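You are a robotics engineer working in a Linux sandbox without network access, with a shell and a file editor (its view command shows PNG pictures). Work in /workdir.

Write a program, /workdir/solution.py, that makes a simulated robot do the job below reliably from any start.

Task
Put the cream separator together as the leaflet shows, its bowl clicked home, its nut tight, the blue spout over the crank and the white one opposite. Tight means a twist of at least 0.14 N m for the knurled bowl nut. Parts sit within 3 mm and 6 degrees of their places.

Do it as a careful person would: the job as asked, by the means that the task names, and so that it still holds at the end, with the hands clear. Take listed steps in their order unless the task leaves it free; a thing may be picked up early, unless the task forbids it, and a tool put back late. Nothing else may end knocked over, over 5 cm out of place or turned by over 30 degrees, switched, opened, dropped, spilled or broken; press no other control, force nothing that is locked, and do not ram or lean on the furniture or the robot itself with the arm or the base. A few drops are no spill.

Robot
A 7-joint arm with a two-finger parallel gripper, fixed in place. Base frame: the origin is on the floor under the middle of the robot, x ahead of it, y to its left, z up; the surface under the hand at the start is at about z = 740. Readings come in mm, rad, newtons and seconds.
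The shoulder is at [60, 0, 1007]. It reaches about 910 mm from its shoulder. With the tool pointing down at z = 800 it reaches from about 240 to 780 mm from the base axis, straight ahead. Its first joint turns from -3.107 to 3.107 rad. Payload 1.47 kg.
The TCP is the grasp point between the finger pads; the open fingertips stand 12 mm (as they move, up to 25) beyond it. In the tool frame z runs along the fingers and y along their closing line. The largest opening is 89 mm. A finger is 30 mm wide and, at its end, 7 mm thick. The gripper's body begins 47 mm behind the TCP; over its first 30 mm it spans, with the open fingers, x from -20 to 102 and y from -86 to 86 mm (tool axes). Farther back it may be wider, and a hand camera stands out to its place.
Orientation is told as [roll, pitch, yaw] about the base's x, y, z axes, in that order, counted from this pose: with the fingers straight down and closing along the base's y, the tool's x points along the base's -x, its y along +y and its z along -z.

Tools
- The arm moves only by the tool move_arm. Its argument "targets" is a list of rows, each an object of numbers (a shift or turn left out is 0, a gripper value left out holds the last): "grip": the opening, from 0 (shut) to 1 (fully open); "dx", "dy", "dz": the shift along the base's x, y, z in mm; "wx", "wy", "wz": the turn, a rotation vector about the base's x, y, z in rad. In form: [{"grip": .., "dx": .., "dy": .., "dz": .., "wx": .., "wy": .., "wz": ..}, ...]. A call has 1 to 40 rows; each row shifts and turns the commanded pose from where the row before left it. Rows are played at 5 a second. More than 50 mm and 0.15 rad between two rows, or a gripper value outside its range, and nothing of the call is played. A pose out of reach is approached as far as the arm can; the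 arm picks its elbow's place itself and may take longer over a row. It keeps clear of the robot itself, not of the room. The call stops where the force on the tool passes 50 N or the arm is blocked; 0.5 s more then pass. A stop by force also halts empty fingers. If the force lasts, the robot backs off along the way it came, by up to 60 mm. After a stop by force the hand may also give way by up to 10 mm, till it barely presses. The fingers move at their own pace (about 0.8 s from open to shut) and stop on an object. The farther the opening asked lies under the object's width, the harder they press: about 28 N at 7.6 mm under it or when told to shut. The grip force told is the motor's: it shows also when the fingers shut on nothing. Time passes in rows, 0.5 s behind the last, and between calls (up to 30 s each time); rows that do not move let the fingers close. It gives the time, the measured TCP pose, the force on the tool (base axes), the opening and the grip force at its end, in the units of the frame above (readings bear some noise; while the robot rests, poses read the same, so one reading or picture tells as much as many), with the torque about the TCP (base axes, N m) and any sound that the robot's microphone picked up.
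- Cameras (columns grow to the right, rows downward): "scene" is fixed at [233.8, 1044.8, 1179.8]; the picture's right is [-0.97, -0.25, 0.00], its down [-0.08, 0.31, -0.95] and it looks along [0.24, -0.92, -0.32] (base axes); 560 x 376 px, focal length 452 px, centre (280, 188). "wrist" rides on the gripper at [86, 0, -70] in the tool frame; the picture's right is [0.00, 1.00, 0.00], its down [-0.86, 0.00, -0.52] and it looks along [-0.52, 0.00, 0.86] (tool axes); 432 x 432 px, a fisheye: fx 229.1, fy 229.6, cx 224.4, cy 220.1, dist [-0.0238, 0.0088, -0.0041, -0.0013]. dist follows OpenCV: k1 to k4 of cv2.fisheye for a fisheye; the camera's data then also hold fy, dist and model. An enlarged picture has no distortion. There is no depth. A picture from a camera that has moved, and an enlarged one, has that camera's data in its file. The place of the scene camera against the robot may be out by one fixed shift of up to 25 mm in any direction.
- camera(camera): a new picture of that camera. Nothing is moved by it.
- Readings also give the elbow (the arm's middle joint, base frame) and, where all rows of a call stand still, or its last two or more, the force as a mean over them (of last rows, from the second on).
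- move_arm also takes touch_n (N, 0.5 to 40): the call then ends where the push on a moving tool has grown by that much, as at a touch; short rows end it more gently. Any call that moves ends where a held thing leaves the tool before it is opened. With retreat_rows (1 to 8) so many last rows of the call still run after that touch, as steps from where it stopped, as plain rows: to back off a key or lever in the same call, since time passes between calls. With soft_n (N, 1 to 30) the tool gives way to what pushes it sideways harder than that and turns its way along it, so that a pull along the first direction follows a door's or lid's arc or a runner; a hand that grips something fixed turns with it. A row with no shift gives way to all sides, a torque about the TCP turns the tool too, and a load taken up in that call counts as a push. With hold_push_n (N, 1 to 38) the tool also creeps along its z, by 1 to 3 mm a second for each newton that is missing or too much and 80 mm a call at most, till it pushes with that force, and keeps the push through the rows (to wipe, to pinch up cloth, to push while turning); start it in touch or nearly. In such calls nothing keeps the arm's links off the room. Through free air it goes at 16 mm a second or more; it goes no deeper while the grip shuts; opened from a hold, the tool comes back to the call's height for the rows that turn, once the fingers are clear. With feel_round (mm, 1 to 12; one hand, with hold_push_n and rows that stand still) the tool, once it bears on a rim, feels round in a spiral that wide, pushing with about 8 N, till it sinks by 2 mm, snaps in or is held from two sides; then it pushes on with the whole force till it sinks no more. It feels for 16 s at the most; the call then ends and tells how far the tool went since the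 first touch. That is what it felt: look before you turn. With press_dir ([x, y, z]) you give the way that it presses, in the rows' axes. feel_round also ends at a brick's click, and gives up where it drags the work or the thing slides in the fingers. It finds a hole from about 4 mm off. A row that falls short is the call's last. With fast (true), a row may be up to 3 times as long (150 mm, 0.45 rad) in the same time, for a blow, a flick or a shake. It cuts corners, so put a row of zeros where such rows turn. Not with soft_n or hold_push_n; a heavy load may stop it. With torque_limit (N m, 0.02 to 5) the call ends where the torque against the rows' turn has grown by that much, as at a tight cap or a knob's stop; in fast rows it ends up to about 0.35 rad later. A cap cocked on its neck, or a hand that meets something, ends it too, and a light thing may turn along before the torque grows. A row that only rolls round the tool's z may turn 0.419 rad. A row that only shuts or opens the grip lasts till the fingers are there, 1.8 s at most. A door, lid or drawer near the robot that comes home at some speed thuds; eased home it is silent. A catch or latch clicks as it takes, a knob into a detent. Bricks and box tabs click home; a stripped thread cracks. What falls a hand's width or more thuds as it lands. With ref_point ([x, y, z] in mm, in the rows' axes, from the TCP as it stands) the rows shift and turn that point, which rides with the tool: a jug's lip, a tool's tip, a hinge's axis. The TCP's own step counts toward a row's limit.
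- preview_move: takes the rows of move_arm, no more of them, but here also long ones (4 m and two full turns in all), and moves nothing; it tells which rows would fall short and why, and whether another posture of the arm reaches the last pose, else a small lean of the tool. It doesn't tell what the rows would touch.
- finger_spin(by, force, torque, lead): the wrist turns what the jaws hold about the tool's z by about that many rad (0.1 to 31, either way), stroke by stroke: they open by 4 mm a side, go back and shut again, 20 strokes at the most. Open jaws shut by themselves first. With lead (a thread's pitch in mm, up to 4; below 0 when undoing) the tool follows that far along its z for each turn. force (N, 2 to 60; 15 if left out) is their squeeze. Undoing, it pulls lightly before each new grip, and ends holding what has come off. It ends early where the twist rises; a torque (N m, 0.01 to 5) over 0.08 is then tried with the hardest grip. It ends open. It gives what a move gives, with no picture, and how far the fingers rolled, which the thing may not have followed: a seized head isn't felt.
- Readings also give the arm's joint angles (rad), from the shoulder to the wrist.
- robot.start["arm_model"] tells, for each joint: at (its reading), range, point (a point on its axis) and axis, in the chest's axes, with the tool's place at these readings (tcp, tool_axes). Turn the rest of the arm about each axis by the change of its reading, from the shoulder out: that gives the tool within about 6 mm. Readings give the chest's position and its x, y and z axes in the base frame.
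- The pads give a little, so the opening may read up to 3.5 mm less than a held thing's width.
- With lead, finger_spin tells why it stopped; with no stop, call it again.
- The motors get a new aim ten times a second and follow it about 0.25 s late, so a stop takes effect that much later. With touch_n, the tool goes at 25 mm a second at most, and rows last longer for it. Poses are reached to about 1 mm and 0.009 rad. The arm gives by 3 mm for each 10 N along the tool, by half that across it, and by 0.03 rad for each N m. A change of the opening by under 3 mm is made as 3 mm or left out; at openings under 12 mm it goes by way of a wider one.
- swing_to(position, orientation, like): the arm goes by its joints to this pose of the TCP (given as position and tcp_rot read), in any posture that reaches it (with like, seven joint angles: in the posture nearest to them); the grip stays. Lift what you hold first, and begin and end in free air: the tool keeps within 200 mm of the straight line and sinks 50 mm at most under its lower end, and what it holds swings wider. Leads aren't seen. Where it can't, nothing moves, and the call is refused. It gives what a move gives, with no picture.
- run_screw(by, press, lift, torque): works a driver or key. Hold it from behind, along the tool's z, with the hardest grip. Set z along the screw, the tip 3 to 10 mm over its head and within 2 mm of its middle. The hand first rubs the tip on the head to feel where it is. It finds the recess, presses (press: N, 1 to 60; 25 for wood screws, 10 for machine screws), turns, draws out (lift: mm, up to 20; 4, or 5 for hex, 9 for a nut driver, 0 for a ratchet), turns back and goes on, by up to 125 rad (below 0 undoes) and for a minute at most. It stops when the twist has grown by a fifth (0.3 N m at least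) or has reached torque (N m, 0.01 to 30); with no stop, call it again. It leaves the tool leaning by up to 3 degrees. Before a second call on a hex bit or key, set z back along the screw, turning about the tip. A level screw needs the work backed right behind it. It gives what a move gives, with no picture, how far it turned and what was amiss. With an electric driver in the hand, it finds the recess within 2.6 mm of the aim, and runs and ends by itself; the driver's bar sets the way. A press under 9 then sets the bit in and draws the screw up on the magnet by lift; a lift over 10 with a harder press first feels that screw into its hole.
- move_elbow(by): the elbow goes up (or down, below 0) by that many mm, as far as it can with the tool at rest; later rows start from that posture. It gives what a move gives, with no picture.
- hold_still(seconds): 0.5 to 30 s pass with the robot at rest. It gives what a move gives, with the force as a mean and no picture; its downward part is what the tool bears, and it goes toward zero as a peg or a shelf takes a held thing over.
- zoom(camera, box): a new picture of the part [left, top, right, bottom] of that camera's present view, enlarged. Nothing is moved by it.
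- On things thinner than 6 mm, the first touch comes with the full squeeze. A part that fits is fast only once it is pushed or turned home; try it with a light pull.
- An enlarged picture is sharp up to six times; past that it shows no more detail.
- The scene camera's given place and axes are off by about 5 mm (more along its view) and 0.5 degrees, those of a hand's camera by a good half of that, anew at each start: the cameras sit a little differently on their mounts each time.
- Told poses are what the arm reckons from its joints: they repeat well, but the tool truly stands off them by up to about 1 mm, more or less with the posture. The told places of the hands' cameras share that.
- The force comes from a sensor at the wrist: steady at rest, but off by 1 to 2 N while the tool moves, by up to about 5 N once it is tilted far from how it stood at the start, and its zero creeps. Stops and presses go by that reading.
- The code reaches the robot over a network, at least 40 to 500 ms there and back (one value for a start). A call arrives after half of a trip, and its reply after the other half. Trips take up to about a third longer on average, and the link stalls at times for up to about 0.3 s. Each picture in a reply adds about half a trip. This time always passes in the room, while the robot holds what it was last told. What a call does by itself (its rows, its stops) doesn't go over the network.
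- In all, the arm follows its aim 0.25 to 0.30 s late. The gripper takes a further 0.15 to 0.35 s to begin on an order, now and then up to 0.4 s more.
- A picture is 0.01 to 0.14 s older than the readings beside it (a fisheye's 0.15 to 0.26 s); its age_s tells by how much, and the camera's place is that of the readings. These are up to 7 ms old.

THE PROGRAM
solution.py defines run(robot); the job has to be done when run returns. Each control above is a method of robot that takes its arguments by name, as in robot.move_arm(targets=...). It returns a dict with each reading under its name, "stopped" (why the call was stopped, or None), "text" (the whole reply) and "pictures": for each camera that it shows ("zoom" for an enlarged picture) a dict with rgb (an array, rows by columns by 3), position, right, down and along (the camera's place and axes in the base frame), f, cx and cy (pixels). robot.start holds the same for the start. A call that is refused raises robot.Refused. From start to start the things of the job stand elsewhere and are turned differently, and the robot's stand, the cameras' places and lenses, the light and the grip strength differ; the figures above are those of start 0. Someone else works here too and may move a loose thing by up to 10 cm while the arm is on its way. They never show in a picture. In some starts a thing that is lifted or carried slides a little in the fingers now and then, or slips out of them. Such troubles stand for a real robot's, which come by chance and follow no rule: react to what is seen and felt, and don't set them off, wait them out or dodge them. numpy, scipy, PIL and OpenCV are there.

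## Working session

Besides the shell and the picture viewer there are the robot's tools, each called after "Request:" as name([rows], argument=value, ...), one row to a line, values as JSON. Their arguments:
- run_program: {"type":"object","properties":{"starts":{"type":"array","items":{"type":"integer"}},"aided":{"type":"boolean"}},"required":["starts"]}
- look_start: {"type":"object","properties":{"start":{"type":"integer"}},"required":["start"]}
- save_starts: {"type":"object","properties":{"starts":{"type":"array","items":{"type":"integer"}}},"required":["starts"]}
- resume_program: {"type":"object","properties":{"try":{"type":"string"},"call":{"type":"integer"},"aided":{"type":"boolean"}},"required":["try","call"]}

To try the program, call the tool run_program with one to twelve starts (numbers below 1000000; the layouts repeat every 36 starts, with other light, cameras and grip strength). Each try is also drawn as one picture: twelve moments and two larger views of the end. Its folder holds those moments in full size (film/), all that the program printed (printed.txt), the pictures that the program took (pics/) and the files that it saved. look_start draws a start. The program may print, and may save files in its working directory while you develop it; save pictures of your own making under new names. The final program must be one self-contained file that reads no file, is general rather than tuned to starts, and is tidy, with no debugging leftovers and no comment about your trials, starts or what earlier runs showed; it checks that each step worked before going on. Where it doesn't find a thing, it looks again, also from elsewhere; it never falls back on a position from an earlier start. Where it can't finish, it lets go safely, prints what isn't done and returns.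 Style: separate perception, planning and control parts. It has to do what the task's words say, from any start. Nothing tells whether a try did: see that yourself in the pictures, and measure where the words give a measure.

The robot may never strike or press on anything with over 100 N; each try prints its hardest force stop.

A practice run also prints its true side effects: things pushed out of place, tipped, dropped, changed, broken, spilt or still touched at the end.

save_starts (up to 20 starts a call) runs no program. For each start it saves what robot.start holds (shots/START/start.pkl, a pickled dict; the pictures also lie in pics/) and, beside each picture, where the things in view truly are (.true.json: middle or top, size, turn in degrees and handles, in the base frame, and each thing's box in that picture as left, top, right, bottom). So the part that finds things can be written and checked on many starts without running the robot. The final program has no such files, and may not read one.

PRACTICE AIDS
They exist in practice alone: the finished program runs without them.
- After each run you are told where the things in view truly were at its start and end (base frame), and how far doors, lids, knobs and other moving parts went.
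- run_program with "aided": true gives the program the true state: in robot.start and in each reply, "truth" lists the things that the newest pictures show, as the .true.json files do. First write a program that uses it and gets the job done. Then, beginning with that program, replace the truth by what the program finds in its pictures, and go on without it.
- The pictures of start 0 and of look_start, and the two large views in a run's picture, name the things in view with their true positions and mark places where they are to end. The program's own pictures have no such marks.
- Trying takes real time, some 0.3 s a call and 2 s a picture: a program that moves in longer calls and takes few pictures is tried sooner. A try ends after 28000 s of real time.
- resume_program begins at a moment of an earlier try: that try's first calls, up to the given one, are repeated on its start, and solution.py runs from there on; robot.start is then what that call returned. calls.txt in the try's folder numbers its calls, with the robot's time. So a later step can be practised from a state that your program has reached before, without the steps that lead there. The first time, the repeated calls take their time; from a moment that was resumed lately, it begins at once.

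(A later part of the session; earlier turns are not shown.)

```bash
cd /workdir; cat dev/src/10_geometry.py dev/src/20_models.py
```

```text
import copy
import math
import time
from collections import Counter, namedtuple

import cv2
import numpy as np
from scipy.spatial.transform import Rotation

# ======================================================================== geometry
# Lengths are in mm, angles in rad, forces in N; places are in the robot's base frame.

UP = np.array([0.0, 0.0, 1.0])
TOOL_DOWN = np.diag([-1.0, 1.0, -1.0])


def turn(vector):
    return Rotation.from_rotvec(vector).as_matrix()


def turn_vector(matrix):
    return Rotation.from_matrix(matrix).as_rotvec()


def unit(v):
    return v / np.maximum(np.linalg.norm(v, axis=-1, keepdims=True), 1e-9)


def level(angle):
    """The horizontal unit vector of this bearing."""
    return np.array([math.cos(angle), math.sin(angle), 0.0])


def bearing(v):
    return math.atan2(v[1], v[0])


def wrap(angle):
    return (angle + math.pi) % (2 * math.pi) - math.pi


def apart(a, b):
    """The horizontal distance between two places."""
    return math.hypot(a[0] - b[0], a[1] - b[1])


def turn_onto(a, b):
    """The least rotation that brings the unit vector a onto b."""
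    axis = np.cross(a, b)
    if np.linalg.norm(axis) < 1e-9 and a @ b < 0:
        axis = np.cross(a, [0.6, 0.8, 0.0])
    return turn(unit(axis) * math.atan2(np.linalg.norm(np.cross(a, b)), a @ b))


def lattice(xs, ys, zs):
    """All points with these coordinates."""
    return np.stack(np.meshgrid(xs, ys, zs), -1).reshape(-1, 3).astype(float)


class Pose:
    """A rigid placement: the origin p and the axes R (as columns)."""

    def __init__(self, p, R=None):
        self.p = np.array(p, float)
        self.R = np.eye(3) if R is None else np.array(R, float)

    def __matmul__(self, other):
        return Pose(self.p + self.R @ other.p, self.R @ other.R)

    def inverse(self):
        return Pose(-self.R.T @ self.p, self.R.T)

    def apply(self, points):
        return np.asarray(points, float) @ self.R.T + self.p

    def shifted(self, by):
        return Pose(self.p + by, self.R)

    def turned(self, rotation):
        """The same place with the axes turned by a rotation of the base frame."""
        return Pose(self.p, rotation @ self.R)

    @property
    def axis(self):
        return self.R[:, 2]

    @property
    def tilt(self):
        return math.acos(np.clip(self.R[2, 2], -1, 1))


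def tool_axes(heading):
    """The tool pointing down, with its x (the camera's side) along this bearing."""
    return turn(UP * (heading + math.pi)) @ TOOL_DOWN


def lean(toward, angle):
    """The rotation that swings downward fingers toward this bearing."""
    return turn(-angle * level(toward + math.pi / 2))


# ======================================================================== the things

class Shape:
    """A turned part. Its profile runs from the foot up the outside and down the inside, as rows
    (radius, height, rim, colour of the face that follows); a rim shows as no edge (0), as a sharp one (1),
    only at its far side (2) or only from below (3). Attachments are other shapes fixed to it, each with its pose."""

    def __init__(self, rows, attachments=()):
        self.profile = np.array([row[:2] for row in rows] + [rows[0][:2]], float)
        self.rims = [row[:3] for row in rows if row[2]]
        self.colours = [row[3] for row in rows]
        self.attachments = attachments
        self.radius, self.height = self.profile.max(0)

    def hides(self, points, eye):
        """Which points the part itself hides from the eye (all in the part's frame)."""
        start, along = self.profile[:-1], np.diff(self.profile, axis=0)
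        length = np.linalg.norm(along, axis=1)
        along = along / length[:, None]
        nr, nz = along[:, 1] + 1e-4, -along[:, 0]
        p, d = points[:, None], unit(eye - points)[:, None]
        h = nr * start[:, 0] + nz * (start[:, 1] - p[..., 2])
        a = nr ** 2 * (d[..., :2] ** 2).sum(-1) - (nz * d[..., 2]) ** 2 + 1e-18
        b = nr ** 2 * (p[..., :2] * d[..., :2]).sum(-1) + h * nz * d[..., 2]
        c = nr ** 2 * (p[..., :2] ** 2).sum(-1) - h ** 2
        root = np.sqrt(np.maximum(b * b - a * c, 0))
        hidden = np.zeros(len(points), bool)
        for t in ((root - b) / a, (-root - b) / a):
            hit = p + t[..., None] * d
            r, z = np.hypot(hit[..., 0], hit[..., 1]) - start[:, 0], hit[..., 2] - start[:, 1]
            s = r * along[:, 0] + z * along[:, 1]
            hidden |= ((t > 0.8) & (s >= 0) & (s <= length) & (np.abs(r * nr + z * nz) < 0.02)).any(1)
        return hidden

    def edges(self, eye, step):
        """Points and tangents along the rims and the side outlines that the eye sees."""
        points, tangents = [np.zeros((0, 3))], [np.zeros((0, 3))]
        for r, z, rim in self.rims:
            a = np.linspace(0, 2 * math.pi, int(np.clip(2 * math.pi * r / step, 16, 180 / step)), endpoint=False)
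            a = a[(rim == 1) | (rim == 2) & (np.cos(a - bearing(eye)) < 0) | (rim == 3) & (eye[2] < z)]
            points.append(np.c_[r * np.cos(a), r * np.sin(a), np.full(len(a), z)])
            tangents.append(np.c_[-np.sin(a), np.cos(a), 0 * a])
        for (r0, z0), (r1, z1) in zip(self.profile[:-1], self.profile[1:]):
            if z1 - z0 < 5 or min(r0, r1) == 0:
                continue
            cosine = (r0 + (eye[2] - z0) * (r1 - r0) / (z1 - z0)) / max(math.hypot(eye[0], eye[1]), 1e-6)
            if abs(cosine) < 0.9:
                count = int(np.clip((z1 - z0) / step * math.hypot(*unit(eye)[:2]), 1, 24))
                share = (np.arange(count)[:, None] + 0.5) / count
                for side in (-1, 1):
                    out = level(bearing(eye) + side * math.acos(cosine))
                    low, high = r0 * out + z0 * UP, r1 * out + z1 * UP
                    points.append(low + share * (high - low))
                    tangents.append(np.tile(unit(high - low), (count, 1)))
        for shape, pose in self.attachments:
            p, t = shape.edges(pose.inverse().apply(eye), step)
            points.append(pose.apply(p))
            tangents.append(t @ pose.R.T)
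        points, tangents = np.vstack(points), np.vstack(tangents)
        seen = ~self.hides(points, eye)
        return points[seen], tangents[seen]

    def patches(self, eye):
        """Points spread over the coloured faces that the eye sees, by colour."""
        found = {}
        for (r0, z0), (r1, z1), colour in zip(self.profile[:-1], self.profile[1:], self.colours):
            if colour:
                i = np.arange(12)
                share = 0.2 + 0.6 * i / 11
                r = r0 + share * (r1 - r0)
                points = np.c_[r * np.cos(2.4 * i), r * np.sin(2.4 * i), z0 + share * (z1 - z0)]
                found.setdefault(colour, []).append(points)
        for shape, pose in self.attachments:
            for colour, points in shape.patches(pose.inverse().apply(eye)).items():
                found.setdefault(colour, []).append(pose.apply(points))
        found = {colour: np.vstack(points) for colour, points in found.items()}
        found = {colour: points[~self.hides(points, eye)] for colour, points in found.items()}
        return {colour: points for colour, points in found.items() if len(points)}

    def distance(self, points):
        """How far points (in the part's frame) lie from the part; below zero inside it."""
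        start, along = self.profile[:-1], np.diff(self.profile, axis=0)
        offset = np.c_[np.hypot(points[:, 0], points[:, 1]), points[:, 2]][:, None] - start
        share = np.clip((offset * along).sum(2) / (along ** 2).sum(1), 0, 1)
        distance = np.linalg.norm(offset - share[..., None] * along, axis=2).min(1)
        across = offset[..., 1] / (along[:, 1] + 1e-9)
        crossings = ((across >= 0) & (across < 1) & (across * along[:, 0] > offset[..., 0])).sum(1)
        distance = np.where(crossings % 2, -distance, distance)
        for shape, pose in self.attachments:
            distance = np.minimum(distance, shape.distance(pose.inverse().apply(points)))
        return distance

    def skin(self):
        """Points spread over the part's rims."""
        a = np.linspace(0, 2 * math.pi, 16, endpoint=False)
        points = [np.c_[r * np.cos(a), r * np.sin(a), np.full(16, z)] for r, z in self.profile[:-1] if r > 0]
        return np.vstack(points + [pose.apply(shape.skin()) for shape, pose in self.attachments])

    def lowest(self, R):
        """How far the part reaches under its origin when it is turned by R."""
        r, z = self.profile.T
        return float(np.max(r * math.hypot(R[2, 0], R[2, 1]) - z * R[2, 2]))


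class Block:
    """A box that stands on its origin, as an obstacle."""

    def __init__(self, length, width, height):
        self.half = np.array([length, width, height]) / 2

    def distance(self, points):
        beyond = np.abs(points - UP * self.half[2]) - self.half
        return np.linalg.norm(np.maximum(beyond, 0), axis=1) + np.minimum(beyond.max(1), 0)


def rod(start, end, radii, colour):
    """An attachment: a plain rod between two points of a part."""
    start, end = np.array(start, float), np.array(end, float)
    length = float(np.linalg.norm(end - start))
    shape = Shape([(0, 0, 0, None), (radii[0], 0, 0, colour), (radii[1], length, 0, None), (0, length, 0, None)])
    return shape, Pose(start, turn_onto(UP, unit(end - start)))


BOLT = Shape([(0, 0, 0, None), (4.5, 0, 0, None), (4.5, 1.5, 1, "steel"), (0, 1.5, 0, None)])
BODY_ROWS = [(0, 0, 0, None), (45, 0, 0, None), (45, 10, 0, None), (33, 30, 0, None), (33, 90, 0, None), (56, 107.5, 0, "red"),
             (56, 135, 1, None), (53.3, 135, 1, None), (52, 134, 0, "red"), (52, 115, 0, "red"), (11, 115, 0, None),
             (11, 123, 1, None), (5, 123, 0, None), (5, 139, 1, None), (3, 141, 1, None), (0, 141, 0, None)]
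WHITE_ROWS = [(50, 0, 0, None), (51, 7.5, 0, None), (56, 7.5, 1, "white"), (56, 45.7, 1, "white"), (53, 46, 0, None),
              (51.9, 44.6, 1, None), (52, 29, 0, None), (48, 29, 0, "white"), (31.1, 47.4, 1, None),
              (31, 45, 0, None), (46, 27, 0, None), (46, 0, 0, None)]
BLUE_ROWS = [(50, 0, 0, None), (51, 7.5, 0, None), (56, 7.5, 1, "blue"), (56.1, 33, 1, None), (53.2, 33.2, 1, None),
             (52, 32, 1, "blue"), (52, 12, 0, None), (48, 12, 0, "blue"), (23.3, 29.4, 1, None), (23.2, 27, 0, None),
             (46, 10, 0, None), (46, 0, 0, None)]
PLUG_ROWS = [(5.8, 22, 0, "amber"), (5.8, 88.5, 0, None), (10.9, 88.5, 1, "black"), (10.9, 100.5, 0, None),
             (10.4, 102.5, 2, None), (7, 104.5, 0, "black"), (0, 104.5, 0, None)]

SHAPES = {
    "body": Shape(BODY_ROWS),
    "base": Shape([(5.3, 0, 0, None), (36, 0, 1, None), (36, 10, 1, "steel"), (29.5, 10, 0, None),
                   (29.5, 14, 1, "steel"), (9, 14, 0, None), (9, 66, 1, None), (8, 67, 1, None), (4, 67, 0, None),
                   (4, 82, 0, None), (3, 83, 1, None), (0, 83, 0, None), (0, 19, 0, None), (5.3, 19, 0, None)]),
    "ring": Shape([(35, 0, 1, None), (35, 3, 1, "orange"), (30.1, 3, 1, None), (30.1, 0, 0, None)]),
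    "carrier": Shape([(26, 0, 3, None), (26, 2.5, 1, "steel"), (16.5, 12, 1, "steel"), (12.5, 12, 0, None),
                      (12.5, 41.5, 0, None), (11.2, 44, 1, None), (9.5, 44, 1, None), (9.5, 0, 0, None)]),
    "disc": Shape([(27, 0, 3, None), (27, 1.5, 1, "steel"), (16.5, 12, 1, "steel"), (13.9, 12, 1, None),
                   (13.2, 11.2, 0, None), (13.2, 9.5, 3, None), (16, 9.5, 0, "steel"), (25.5, 0, 0, None)]),
    "top disc": Shape([(27, 0, 3, None), (27, 1.5, 1, "brass"), (16.5, 12, 1, None), (15.5, 12, 0, "brass"),
                       (15.5, 25, 1, None), (13.1, 25, 1, None), (13.1, 9.5, 3, None), (16, 9.5, 0, "brass"),
                       (25.5, 0, 0, None)]),
    "hood": Shape([(34, 0, 1, None), (34, 31.6, 1, "steel"), (19.4, 46.1, 1, None), (19.4, 57.1, 1, "steel"),
                   (9.6, 57.1, 1, None), (9.6, 52, 0, None), (17, 52, 0, None), (17, 45, 0, None), (31, 31, 0, None),
                   (31, 0, 0, None)]),
    "nut": Shape([(12, 0, 3, None), (12, 2.5, 0, None), (15.7, 2.5, 1, "brass"), (15.7, 14.5, 1, "brass"),
                  (4.25, 14.5, 1, None), (4.25, 0, 3, "brass")]),
    "white spout": Shape(WHITE_ROWS),
    "blue spout": Shape(BLUE_ROWS),
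    "chamber": Shape([(50, 0, 0, None), (51, 7, 0, None), (56, 7, 0, None), (56, 10.2, 1, "steel"),
                      (43.8, 10.2, 0, None), (43.8, 47.2, 1, None), (41, 47.2, 1, None), (40, 46.2, 1, None),
                      (40, 23.2, 0, "steel"), (2.7, 23.2, 1, None), (2.7, 20, 0, None), (46, 7, 0, None)]),
    "float": Shape([(0, 0, 0, "brass"), (30, 0, 0, None), (35, 2, 3, None), (35, 6.2, 1, "brass"), (6.5, 9, 0, None),
                    (6.5, 20.2, 1, None), (5.5, 21.2, 1, None), (0, 21.2, 0, None)]),
    "tank": Shape([(7, 0, 0, None), (39, 0, 0, None), (39, 8, 0, None), (46, 9, 0, None), (72.6, 39.2, 1, None),
                   (79.3, 87, 1, None), (77.5, 88, 0, None), (75, 88, 1, "steel"), (69, 40, 0, "steel"),
                   (44, 12, 1, None), (10.9, 12, 0, None), (10.9, 32, 1, None), (7.9, 32, 1, None), (7, 30, 0, None)]),
    "plug": Shape([(0, 0, 0, None), (4.5, 0, 0, None), (5.8, 2, 1, None)] + PLUG_ROWS),
}

# The same things as they show while they stand in their places: a socket hides the plug's foot.
STANDING = dict(SHAPES, plug=Shape([(0, 22, 0, None)] + PLUG_ROWS))

# The same things with what shows how they are turned: the crank and the tubes lie along their x.
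MARKED = {
    "body": Shape(BODY_ROWS, [(BOLT, Pose([x, y, 9.5])) for x in (-56, 56) for y in (-46, 46)]
                  + [rod((58, 0, 65), (84, 0, 65), (8, 8), "black")]),
    "white spout": Shape(WHITE_ROWS, [rod((58, 0, 33.7), (124, 0, 28.4), (9.3, 7.5), "white")]),
    "blue spout": Shape(BLUE_ROWS, [rod((58, 0, 20.8), (124, 0, 14.9), (7.45, 5.95), "blue")]),
}

# The same things with all that the hand has to keep clear of.
OUTLINES = dict(MARKED, body=Shape(BODY_ROWS, [(Block(140, 116, 11), Pose([0, 0, 0])),
                                               (Block(56, 60, 100), Pose([32, 0, 0])),
                                               (Block(30, 20, 76), Pose([72, 0, 0])),
                                               (Block(50, 28, 32), Pose([108, 0, 0]))]))

# The ring on the round block that fills it; four ribs of that block bear the ring.
RING_ON_STAND = Shape([(0, -12, 0, None), (27, -12, 0, None), (27, 3, 0, None), (0, 3, 0, None)],
                      [(SHAPES["ring"], Pose([0, 0, 0]))])
STAND = Shape([(0, 0, 0, None), (35, 0, 0, None), (35, 12, 0, None), (27, 15, 0, None), (0, 15, 0, None)])
PEG = Shape([(0, 0, 0, None), (15, 0, 0, None), (15, 35, 0, None), (10, 41, 0, None), (0, 41, 0, None)])

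# How high over the table a part's foot is while it waits on its peg or stand.
REST_HEIGHT = {"ring": 12.0, "disc": 25.0, "top disc": 25.0, "plug": 12.0}
RACK_HEIGHT = 12.0
TABLE_Z = 740.0

# The tilts at which a part comes to rest when it has fallen over.
FALLEN_TILTS = {"base": [1.99], "carrier": [1.9], "disc": [math.pi], "top disc": [2.03, math.pi],
                "hood": [1.57, math.pi], "nut": [1.57, math.pi], "float": [2.67], "plug": [1.51]}

# The parts in the leaflet's order.
ORDER = (["base", "ring", "carrier"] + ["disc"] * 7
         + ["top disc", "hood", "nut", "white spout", "blue spout", "chamber", "float", "tank", "plug"])

# Where a part belongs: the height of its foot over the table when it is home and when it first meets
# a close fit on its way down, its tube's turn from the crank, and how proud it stands till it is made fast.
Seat = namedtuple("Seat", "home entry turn proud", defaults=(0.0, 0.0))
SEATS = {
    "base": Seat(123.0, 141, proud=1.7),
    "ring": Seat(133.2, 140),
    "carrier": Seat(137.2, 190),
    "disc": Seat(140.0, 172),
    "top disc": Seat(160.8, 172),
    "hood": Seat(136.2, 143),
    "nut": Seat(194.0, 206, proud=7.4),
    "white spout": Seat(127.8, 136, turn=math.pi),
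    "blue spout": Seat(166.0, 174),
    "chamber": Seat(192.0, 200),
    "float": Seat(214.7, 239),
    "tank": Seat(231.0, 239),
    "plug": Seat(243.2, 263),
}
DISC_PITCH = 3.0
THREAD_PITCH = 1.25


def model_of(kind):
    return MARKED.get(kind, SHAPES[kind])
```

```bash
cd /workdir; cat dev/src/30_vision.py dev/src/40_survey.py
```

```text
# ======================================================================== perception: pictures and fits

MOUNT = Pose([86.0, 0.0, -70.0], Rotation.from_matrix(
    np.array([[0, 1, 0], [-0.8555, 0, -0.5178], [-0.5178, 0, 0.8555]]).T).as_matrix())


def finger_reach(gap):
    """How far the fingertips stand beyond the TCP; they swing forward as they shut."""
    return math.sqrt(55.0 ** 2 - (gap / 2 - 9.0) ** 2) - 30.0


def sample(image, uv, method=cv2.INTER_LINEAR):
    flat = np.clip(uv.reshape(-1, 2), -9, 9999)
    block = np.zeros((len(flat) // 256 + 1, 256, 2), np.float32)
    block.reshape(-1, 2)[:len(flat)] = flat
    values = cv2.remap(image, block, None, method, borderMode=cv2.BORDER_REPLICATE)
    return values.reshape(-1, *image.shape[2:])[:len(flat)].reshape(uv.shape[:-1] + image.shape[2:])


def ramp(values, low, high):
    return np.clip((values - low) / (high - low), 0, 1)


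class Rig:
    """What is known of the wrist camera: the fixed offset of its told poses from the arm's,
    how it really sits on its mount, and how the table's wood looks to it."""

    def __init__(self):
        self.offset = np.zeros(6)
        self.seat = Pose([0, 0, 0])
        self.woods = []

    def mount_pose(self, told):
        return Pose(told.p - self.offset[:3], turn(-self.offset[3:]) @ told.R)


class Picture:
    """An undistorted picture of the wrist camera (whose x is right, y down and z along)."""

    def __init__(self, data, rig, tool, gap):
        self.rgb, self.rig, self.gap = np.asarray(data["rgb"]), rig, gap
        self.f, self.centre = data["f"], np.array([data["cx"], data["cy"]]) - 0.5
        axes = np.array([data["right"], data["down"], data["along"]], float).T
        self.told = Pose(data["position"], Rotation.from_matrix(axes).as_matrix())
        expected = tool @ MOUNT
        self.offset = np.r_[self.told.p - expected.p, turn_vector(self.told.R @ expected.R.T)]
        self.place()
        self.tone = cv2.GaussianBlur(np.sqrt(self.rgb.astype(np.float32) + 8), (0, 0), 0.9)
        self.cache, self.heeded = {}, np.ones(self.rgb.shape[:2], np.float32)

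    def without(self, outlines):
        """A copy in which no edge or colour is heeded where it shows one of these things (each a set of points)."""
        other = copy.copy(self)
        other.cache, other.heeded = {}, self.heeded.copy()
        for points in outlines:
            if self.shows(points).any():
                hull = cv2.convexHull(np.int32(np.clip(self.project(points), -9999, 9999)))
                cv2.fillConvexPoly(other.heeded, hull, 0)
        other.heeded = cv2.erode(other.heeded, np.ones((5, 5)))
        return other

    def place(self):
        """Sets the camera's and the tool's pose by the rig's present calibration."""
        mount = self.rig.mount_pose(self.told)
        self.camera, self.tool = mount @ self.rig.seat, mount @ MOUNT.inverse()

    def project(self, points, camera=None):
        camera = camera or self.camera
        local = (points - camera.p) @ camera.R
        return self.centre + self.f * local[..., :2] / np.maximum(local[..., 2:], 1e-3)

    def normals(self, points, tangents):
        along = unit(self.project(points + 0.1 * tangents) - self.project(points))
        return np.stack([-along[..., 1], along[..., 0]], -1)

    def scale(self, point):
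        """Pixels for each mm at this place."""
        return self.f / max((point - self.camera.p) @ self.camera.axis, 1.0)

    def finger_depths(self):
        """For each pixel, how far along the view a finger is met."""
        if "fingers" not in self.cache:
            rows, columns = np.mgrid[:self.rgb.shape[0]:2, :self.rgb.shape[1]:2]
            camera = self.tool.inverse() @ self.camera
            rays = np.dstack([(np.dstack([columns, rows]) - self.centre) / self.f, np.ones(rows.shape)]) @ camera.R.T
            tip, half, depths = finger_reach(self.gap), self.gap / 2, np.full(rows.shape, 1e4, np.float32)
            for side in (-1, 1):
                for outer, end in ((half + 9, tip + 0.5), (half + 24, tip - 30)):
                    a = (np.array([-16, side * (half - 0.3), -60]) - camera.p) / (rays + 1e-9)
                    b = (np.array([16, side * outer, end]) - camera.p) / (rays + 1e-9)
                    enter = np.minimum(a, b).max(-1)
                    depths = np.where(enter < np.maximum(a, b).min(-1), np.minimum(enter, depths), depths)
            depths = cv2.resize(cv2.erode(depths.astype(np.float32), np.ones((2, 2))), self.rgb.shape[1::-1],
                                interpolation=cv2.INTER_NEAREST)
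            self.cache["fingers"] = np.pad(depths[4:-4, 4:-4], 4)
        return self.cache["fingers"]

    def shows(self, points):
        """Which points lie inside the picture and not behind a finger."""
        depth = (points - self.camera.p) @ self.camera.axis
        return (depth > 10) & (depth < sample(self.finger_depths(), self.project(points), cv2.INTER_NEAREST))

    def probe(self, image, points, shifts):
        """An image's values at the points (columns) under each of the shifts (rows), and which are in view."""
        own, moved = np.float32((points - self.camera.p) @ self.camera.R), np.float32(shifts @ self.camera.R)
        x, y, depth = (np.add.outer(moved[:, k], own[:, k]) for k in range(3))
        scale = np.float32(self.f) / np.maximum(depth, np.float32(10))
        u, v = x * scale + np.float32(self.centre[0]), y * scale + np.float32(self.centre[1])
        seen = (depth > 10) & (depth < cv2.remap(self.finger_depths(), u, v, cv2.INTER_NEAREST))
        return cv2.remap(image, u, v, cv2.INTER_LINEAR), seen

    def grain(self, blur):
        """Where thin edges lie and how they run (as cos and sin of twice their normal's angle)."""
        blur = round(max(blur, 1.0) * 2) / 2
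        if "edges" not in self.cache:
            gx, gy = cv2.Sobel(self.tone, -1, 1, 0) / 8, cv2.Sobel(self.tone, -1, 0, 1) / 8
            field = np.dstack([(gx * gx - gy * gy).sum(2), (2 * gx * gy).sum(2)])
            power = np.linalg.norm(field, axis=2) + 1e-9
            ridge = (power / cv2.dilate(power, np.ones((3, 3)))) ** 2
            self.cache["edges"] = field * (self.heeded * ridge / (power + 0.15 ** 2))[..., None]
        if blur not in self.cache:
            self.cache[blur] = cv2.GaussianBlur(self.cache["edges"], (0, 0), blur) * (1.6 * blur)
        return self.cache[blur]

    def tints(self):
        """Each pixel's log ratios red/green and blue/green, and its log brightness."""
        if "tints" not in self.cache:
            light = np.log(cv2.GaussianBlur(self.rgb.astype(np.float32), (0, 0), 1.0) + 6)
            self.cache["tints"] = np.dstack([light[..., 0] - light[..., 1], light[..., 2] - light[..., 1],
                                             light.max(2)])
        return self.cache["tints"]

    def colour(self, name):
        """How well each pixel goes with a named colour (0 to 1), judged against the table's wood."""
        if name not in self.cache:
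            red, blue, light = np.moveaxis(self.tints() - np.median(self.rig.woods, axis=0), 2, 0)
            neutral = ramp(blue - red, 0.08, 0.2) * ramp(blue - red, 1.0, 0.75)
            rules = {
                "steel": lambda: neutral * ramp(light, -1.9, -1.5),
                "white": lambda: neutral * ramp(light, -0.35, -0.1),
                "black": lambda: ramp(light, -0.7, -1.1) * ramp(blue - red, -0.2, 0.0),
                "blue": lambda: ramp(blue - red, 0.7, 1.0),
                "brass": lambda: ramp(blue, -0.35, -0.6) * ramp(red + 0.8 * blue, 0.2, 0.0),
                "amber": lambda: ramp(blue - red, -0.35, -0.6),
                "orange": lambda: ramp(red, 0.3, 0.5) * ramp(blue, -0.05, -0.2) * ramp(red + 0.8 * blue, -0.1, 0.1),
                "red": lambda: ramp(red, 0.2, 0.4) * ramp(blue, -0.15, 0.05),
                "wood": lambda: ramp(blue - red, 0.2, 0.1) * ramp(np.abs(red + 0.8 * blue), 0.2, 0.1),
            }
            self.cache[name] = np.float32(self.heeded * rules[name]())
        return self.cache[name]

    def nearest_edges(self, points, tangents, spread):
        """For each model point: the likeliest edge point across it, the normal, and how clear that edge is."""
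        uv, normal = self.project(points), self.normals(points, tangents)
        along = normal[:, ::-1] * [1, -1]
        steps = np.arange(-int(2.5 * spread + 3), int(2.5 * spread + 3) + 1)
        line = uv[:, None] + steps[:, None] * normal[:, None]
        tone = sum(sample(self.tone, line + k * along[:, None]) for k in (-2, 0, 2)) / 3
        slope = np.linalg.norm(tone[:, 2:] - tone[:, :-2], axis=2) / 2
        middle = slope[:, 1:-1]
        worth = ((middle >= slope[:, :-2]) & (middle > slope[:, 2:])) * middle / (middle + 0.15)
        worth = worth * np.exp(-0.5 * (steps[2:-2] / spread) ** 2)
        best = worth.argmax(1)
        a, b, c = (slope[np.arange(len(best)), best + k] for k in range(3))
        offset = steps[best + 2] + np.clip(0.5 * (a - c) / np.minimum(a - 2 * b + c, -1e-6), -0.5, 0.5)
        return uv + offset[:, None] * normal, normal, (worth.max(1) > 0) * b ** 2 / (b ** 2 + 0.1 ** 2)


def edge_model(shape, pose, picture, step):
    """The edges of a part at this pose that its own body does not hide, in the base frame."""
    points, tangents = shape.edges(pose.inverse().apply(picture.camera.p), step)
    return pose.apply(points), tangents @ pose.R.T


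def match(shape, pose, shifts, pictures, tolerance):
    """For each shift of the pose: how well the part's edges and its colours agree with the pictures,
    and how many pictures' worth of it is in view."""
    edge, colour, edge_count, colour_count = np.zeros((4, len(shifts)))
    for picture in pictures:
        if not picture.shows(pose.apply([0, 0, shape.height / 2]) + shifts).any() and len(pictures) > 1:
            continue
        points, tangents = edge_model(shape, pose, picture, max(3.0, 2.5 * tolerance))
        if len(points) < 10:
            continue
        nx, ny = np.float32(picture.normals(points, tangents).T)
        grain, seen = picture.probe(picture.grain(tolerance * picture.scale(pose.p)), points, shifts)
        agreement = np.clip(grain[..., 0] * (nx * nx - ny * ny) + grain[..., 1] * 2 * nx * ny, -1, 1)
        edge += (agreement * seen).mean(1)
        edge_count += seen.mean(1)
        patches = shape.patches(pose.inverse().apply(picture.camera.p))
        for name, spots in patches.items():
            likeness, seen = picture.probe(picture.colour(name), pose.apply(spots), shifts)
            colour += (likeness * seen).mean(1) / len(patches)
            colour_count += seen.mean(1) / len(patches)
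    colour = np.where(colour_count > 0.05, colour / np.maximum(colour_count, 0.05), 0.5)
    return edge / np.maximum(edge_count, 0.8), colour, edge_count


def contrast(shape, pose, pictures):
    """How much more the colour of a plain part shows just inside its outline than just outside it."""
    step, count = 0.0, 0.0
    for picture in pictures:
        if picture.shows(pose.apply([[0, 0, 0], [0, 0, shape.height]])).any():
            points, _ = shape.edges(pose.inverse().apply(picture.camera.p), 3.0)
            sides = np.array([pose.apply(points * [scale, scale, 1]) for scale in (0.75, 1.25)])
            inside, outside = sample(picture.colour(max(filter(None, shape.colours))), picture.project(sides))
            share = picture.shows(sides).all(0) / max(len(points), 1)
            step, count = step + (inside - outside) @ share, count + share.sum()
    return step / max(count, 0.8)


def square(reach, step):
    """Horizontal shifts on a grid."""
    line = np.arange(-reach, reach + step / 2, step)
    return np.stack(np.meshgrid(line, line, [0.0]), -1).reshape(-1, 3)


def best_shift(shape, pose, shifts, pictures, tolerance):
    """The best of the shifted poses, and its score."""
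    edge, colour, _ = match(shape, pose, shifts, pictures, tolerance)
    score = edge * (0.25 + 0.75 * colour)
    return pose.shifted(shifts[score.argmax()]), float(score.max())


def solve_edges(residuals, weights, x, slack, scale):
    """One robust step for parameters x that are expected within their slack of zero."""
    free = np.flatnonzero(slack)
    r = residuals(x)
    jacobian = np.array([(residuals(x + np.eye(len(x))[k] * slack[k] * 1e-3) - r) * 1e3 for k in free]).T
    step = np.zeros(len(free))
    for _ in range(6):
        w = weights / (1 + ((r + jacobian @ step) / scale) ** 2) / (2 * scale) ** 2
        step = -np.linalg.solve(jacobian.T @ (jacobian * w[:, None]) + np.eye(len(free)),
                                jacobian.T @ (w * r) + x[free] / slack[free])
    x = x.copy()
    x[free] += step * slack[free]
    return x


def observe(shape, pose, picture, spread):
    """Model points (in the part's frame) with the picture's edges that are nearest to them."""
    points, tangents = edge_model(shape, pose, picture, 1.5)
    seen = picture.shows(points)
    points, tangents = points[seen], tangents[seen]
    return (pose.inverse().apply(points),) + picture.nearest_edges(points, tangents, spread)


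def fit(shape, pose, pictures, slack, reach=1.5):
    """Refines a pose on the pictures' edges. Slack holds how far it may be off (three shifts, three turns about
    its own axes); reach is how far edges are looked for. Gives the pose and the share of the edges that were found."""
    slack, pivot = np.array(slack, float), pose.apply([0, 0, shape.height / 2])

    def moved(x):
        rotation = turn(pose.R @ x[3:])
        return Pose(pivot + x[:3] + rotation @ (pose.p - pivot), rotation @ pose.R)

    def residuals(x):
        at = moved(x)
        return np.concatenate([((picture.project(at.apply(local)) - found) * normal).sum(1)
                               for picture, (local, found, normal, _) in zip(pictures, seen)])

    x = np.zeros(6)
    widest = max(reach * np.median([picture.scale(pivot) for picture in pictures]), 2.0)
    for spread in np.geomspace(widest, 1.5, 5):
        seen = [observe(shape, moved(x), picture, spread) for picture in pictures]
        weights = np.concatenate([entry[3] for entry in seen])
        if len(weights) < 20:
            return pose, 0.0
        x = solve_edges(residuals, weights, x, slack, 0.5 * spread)
    return moved(x), float(np.mean(weights * np.exp(-0.5 * (residuals(x) / 1.3) ** 2)))


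def calibrate(rig, shape, pose, pictures):
    """Finds how the camera sits on its mount from pictures of one upright thing, taken from several sides.
    Gives that thing's pose and the share of its edges that were found."""
    rig.offset = np.mean([picture.offset for picture in pictures], axis=0)
    mounts = [rig.mount_pose(picture.told) for picture in pictures]
    slack = np.r_[20, 20, 0, 3, 3, 3, [0.005] * 3, [0.12] * (3 * len(pictures))]

    def cameras(x):
        seat = Pose(x[3:6], turn(x[6:9]))
        return [(mount @ seat).shifted(x[9 + 3 * k:12 + 3 * k]) for k, mount in enumerate(mounts)]

    def residuals(x):
        return np.concatenate([((picture.project(pose.apply(local) + x[:3], camera) - found) * normal).sum(1)
                               for picture, camera, (local, found, normal, _) in zip(pictures, cameras(x), seen)])

    x = np.zeros(len(slack))
    seen = []
    for picture in pictures:
        picture.place()
        starts = [best_shift(shape, pose.shifted(UP * rise), square(16, 1.0), [picture], 0.7)[0]
                  for rise in range(-15, 16, 3)]
        alone, _ = max((fit(shape, start, [picture], [5, 5, 5, 0, 0, 0]) for start in starts), key=lambda entry: entry[1])
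        seen.append(observe(shape, alone, picture, 1.5))
    for spread in (12, 4, 2, 1.5, 1.5):
        weights = np.concatenate([entry[3] for entry in seen])
        x = solve_edges(residuals, weights, x, slack, 0.5 * spread)
        if spread < 4:
            for picture, camera in zip(pictures, cameras(x)):
                picture.camera = camera
            seen = [observe(shape, pose.shifted(x[:3]), picture, spread) for picture in pictures]
    weights = np.concatenate([entry[3] for entry in seen])
    rig.seat = Pose(x[3:6], turn(x[6:9]))
    return pose.shifted(x[:3]), float(np.mean(weights * np.exp(-0.5 * (residuals(x) / 1.3) ** 2)))



# ======================================================================== perception: finding things on the table

Thing = namedtuple("Thing", "kind pose score", defaults=(1.0,))

LEAST_SCORE, FAIR_SCORE, SURE_SCORE = 0.14, 0.23, 0.3


def work_area(step):
    """Places on the table that the arm can serve."""
    x, y = np.meshgrid(np.arange(300, 960, step), np.arange(-720, 760, step))
    return np.c_[x.ravel(), y.ravel(), np.full(x.size, TABLE_Z)]


def learn_wood(picture):
    """Notes the commonest tint over the work area, which is the bare table's."""
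    places = work_area(6.0)
    places = places[picture.shows(places) & (places[:, 0] > 340) & (np.abs(places[:, 1]) < 560)]
    tints = sample(picture.tints(), picture.project(places))
    warm = tints[(tints[:, 0] - tints[:, 1] > 0.15) & (tints[:, 2] > 4.2)]
    if len(warm) > 300:
        picture.rig.woods.append(np.median(warm, axis=0))


def near_edge(pictures):
    """The x of the table's near edge: there alone all views show a step in colour."""
    x, y = np.meshgrid(np.arange(150.0, 460, 2), np.arange(-500.0, 500, 10))
    places, steps, counts = np.dstack([x, y, np.full(x.shape, TABLE_Z)]), 0, 20
    for picture in pictures:
        tone, seen = sample(picture.tone, picture.project(places)), picture.shows(places)
        seen = seen[:, 4:] & seen[:, :-4]
        steps += (np.minimum(np.linalg.norm(tone[:, 4:] - tone[:, :-4], axis=2), 2.0) * seen).sum(0)
        counts += seen.sum(0)
    return float(x[0, 2 + np.argmax(steps / counts)])


def dot(radius):
    return cv2.getStructuringElement(cv2.MORPH_ELLIPSE, (2 * radius + 1, 2 * radius + 1))


class Ground:
    """A map of the table's top: where bare wood shows, and how far each place is from what stands
    round the parts (the walls, the leaflet, a jug). As an obstacle, all that counts as high."""

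    STEP = 4.0
    CORNER = np.array([0.0, -1000.0])

    def __init__(self, pictures):
        x, y = np.meshgrid(*(self.CORNER[k] + self.STEP * np.arange(n) for k, n in enumerate((290, 500))))
        self.places = np.dstack([x, y, np.full(x.shape, TABLE_Z)])
        wood = np.max([picture.shows(self.places) * sample(picture.colour("wood"), picture.project(self.places))
                       for picture in pictures], axis=0)
        self.bare = cv2.medianBlur(np.uint8(wood > 0.5), 5)
        blocks = cv2.morphologyEx(cv2.morphologyEx(1 - self.bare, cv2.MORPH_CLOSE, dot(3)), cv2.MORPH_OPEN, dot(10))
        _, labels, sizes, _ = cv2.connectedComponentsWithStats(blocks)
        large = blocks * (sizes[labels, cv2.CC_STAT_AREA] * self.STEP ** 2 > 200 ** 2)
        self.inland = self.STEP * cv2.distanceTransform(1 - large, cv2.DIST_L2, 5)
        self.edge, self.room, self.rack = near_edge(pictures), None, None

    def at(self, field, points):
        return sample(field, (points[..., :2] - self.CORNER) / self.STEP)

    def over_rack(self, places):
        """Which places lie over the rack's board."""
        if self.rack is None:
            return np.zeros(len(places), bool)
        board, pose = self.rack
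        return np.all(np.abs(pose.inverse().apply(places)[:, :2]) < board.half[:2], axis=1)

    def openness(self, place, radius):
        """How well a place suits a part of this radius (up to 1): there is bare wood round it, unlike round a drawing."""
        circle = (radius + 16) * np.array([level(a) for a in np.arange(24) * math.pi / 12])
        wood = self.at(np.float32(self.bare), place + circle).mean()
        inland = self.at(self.inland, place[None])[0] > 10
        return float(min(1, 0.3 + 2 * wood) * (1 if inland else 0.6) * (1 if place[0] > self.edge else 0.4))

    def fence_off(self, things):
        """Takes as taboo whatever is neither bare wood, nor one of the things, nor the robot's own side."""
        free = (self.bare > 0) | ((self.places[..., 0] < 400) & (np.abs(self.places[..., 1]) < 520))
        for thing in things:
            reach = SHAPES[thing.kind].radius + (40 if thing.kind == "body" else 15)
            free |= np.linalg.norm((self.places - middle_of(thing))[..., :2], axis=2) < reach
        taboo = cv2.morphologyEx(np.uint8(~free), cv2.MORPH_OPEN, dot(4))
        self.room = self.STEP * (cv2.distanceTransform(1 - taboo, cv2.DIST_L2, 5)
                                 - 0.3 * cv2.distanceTransform(taboo, cv2.DIST_L2, 5))

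    def distance(self, points):
        return self.at(self.room, points)


def rack_under(things):
    """The board that the discs and the plug wait on, as an obstacle."""
    (x, y), (length, width), degrees = cv2.minAreaRect(np.float32([thing.pose.p[:2] for thing in things]))
    return Block(length + 82, width + 82, RACK_HEIGHT), Pose([x, y, TABLE_Z], turn(UP * math.radians(degrees)))


def resting(kind, R, floor, place):
    """The pose of a part that is turned by R and rests at the floor's height, its middle over this place."""
    middle = R @ [0, 0, SHAPES[kind].height / 2]
    return Pose([place[0] - middle[0], place[1] - middle[1], floor + SHAPES[kind].lowest(R)], R)


def middle_of(thing):
    return thing.pose.apply([0, 0, SHAPES[thing.kind].height / 2])


def floor_under(thing):
    return thing.pose.p[2] - SHAPES[thing.kind].lowest(thing.pose.R)


def is_fallen(pose):
    return pose.tilt > 0.9


def tilts(angles, count):
    """Turns that tilt an upright part by each of the angles, in so many directions."""
    return [turn(angle * level(2 * math.pi * k / count))
            for angle in angles for k in range(1 if angle in (0, math.pi) else count)]


def search(kind, turns, pictures, places):
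    """Tries a part resting on each of the places in each of these turns; gives the best few."""
    shape, found, peaks = STANDING[kind], [], []
    cells = np.floor(places[:, :2] / 70).astype(int) @ [1000, 1]
    for cell in np.unique(cells):
        members = places[cells == cell]
        middle = members.mean(0)
        found += [best_shift(shape, resting(kind, R, middle[2], middle), members - middle, pictures, 3.0) for R in turns]
    for pose, score in sorted(found, key=lambda entry: -entry[1]):
        if score > 0.04 and len(peaks) < 14 and all(apart(pose.p, other.pose.p) > 15 for other in peaks):
            pose, score = best_shift(shape, pose, square(6, 1.0), pictures, 1.0)
            if pose.tilt > 0.01:
                pose, _ = fit(shape, pose, pictures, [3, 3, 2, 0.1, 0.1, 0], 3.0)
                pose, score = best_shift(shape, pose, square(1, 1.0), pictures, 1.0)
            peaks.append(Thing(kind, pose, score))
    return peaks


def find_turn(thing, pictures):
    """The thing with its crank or tube turned as the pictures show, and how clearly they show it."""
    marks, upright = MARKED[thing.kind], Pose(thing.pose.p, turn_onto(UP, thing.pose.axis))

    def clearness(angle):
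        pose = upright @ Pose([0, 0, 0], turn(UP * angle))
        return float(np.mean([match(shape, pose @ at, np.zeros((1, 3)), pictures, 1.0)[0][0]
                              + contrast(shape, pose @ at, pictures) for shape, at in marks.attachments]))

    angle = max(np.radians(np.arange(0, 360, 0.5)), key=clearness)
    return thing._replace(pose=upright @ Pose([0, 0, 0], turn(UP * angle))), clearness(angle)


def with_turn(thing, pictures):
    return find_turn(thing, pictures)[0] if thing.kind in MARKED else thing


def overlap(a, b):
    return apart(middle_of(a), middle_of(b)) < max(SHAPES[a.kind].radius, SHAPES[b.kind].radius)


def choose(candidates, wanted, known, least):
    """The best candidates that overlap neither each other nor known things, as many of a kind as are wanted."""
    chosen = []
    for thing in sorted(candidates, key=lambda thing: -thing.score):
        room = wanted[thing.kind] - sum(other.kind == thing.kind for other in chosen)
        if room > 0 and thing.score > least and not any(overlap(thing, other) for other in chosen + known):
            chosen.append(thing)
    return chosen


def survey(pictures, ground, wanted, known=(), mistakes=(), astray=False):
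    """Finds the wanted things (a count for each kind) in the pictures, beside those that are known. Till it is
    clearly seen, a part is looked for as it waits, then leaning on something, and if it is astray also fallen over.
    A find counts for less where a close look has proved one like it to be a mistake."""
    def finds(kind, turns, spots):
        for thing in search(kind, turns, pictures, spots):
            doubts = sum(other.kind == kind and apart(other.pose.p, thing.pose.p) < 15 for other in mistakes)
            weight = 0.7 ** doubts * ground.openness(middle_of(thing), SHAPES[kind].radius)
            yield thing._replace(score=thing.score * weight)

    def beside(spots, things):
        for thing in things:
            spots = spots[np.linalg.norm((spots - middle_of(thing))[:, :2], axis=1) > SHAPES[thing.kind].radius + 8]
        return spots

    known, candidates = list(known), []
    outlines = [thing.pose.apply(SHAPES[thing.kind].skin()) for thing in known if astray]
    pictures = [picture.without(outlines) for picture in pictures]
    places = beside(work_area(5.0), known)
    places = places[np.any([picture.shows(places) for picture in pictures], axis=0)]
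    floor = places[(ground.at(ground.inland, places) > 20) & (places[:, 0] > ground.edge + 25)]
    floor = floor + np.outer(ground.over_rack(floor), UP * RACK_HEIGHT)
    for kind in wanted:
        for spots in [places + UP * REST_HEIGHT.get(kind, 0)] + [floor] * astray:
            candidates += finds(kind, tilts([0], 1), spots)
    for fallen in (False, True)[:1 + astray]:
        sure = choose(candidates, wanted, known, SURE_SCORE)
        for kind in wanted - Counter([thing.kind for thing in sure]):
            if fallen and kind in FALLEN_TILTS:
                turns = tilts(FALLEN_TILTS[kind], max(16, int(SHAPES[kind].height / 2.2)))
                candidates += finds(kind, turns, beside(floor, sure))
            elif not fallen and kind != "body" and (astray or kind not in REST_HEIGHT):
                candidates += finds(kind, tilts([0, 0.32], 10), beside(floor, sure))
    return [with_turn(thing, pictures) for thing in choose(candidates, wanted, known, LEAST_SCORE)]


def is_in_doubt(thing, pictures):
    """Whether the pictures show the place of a thing that was never clearly seen, or show it without the thing."""
    edge, _, count = match(STANDING[thing.kind], thing.pose, square(3, 1.0), pictures, 1.0)
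    return count.max() > 0.7 and (thing.score < FAIR_SCORE or edge.max() < 0.5 * min(thing.score, 0.4))
```

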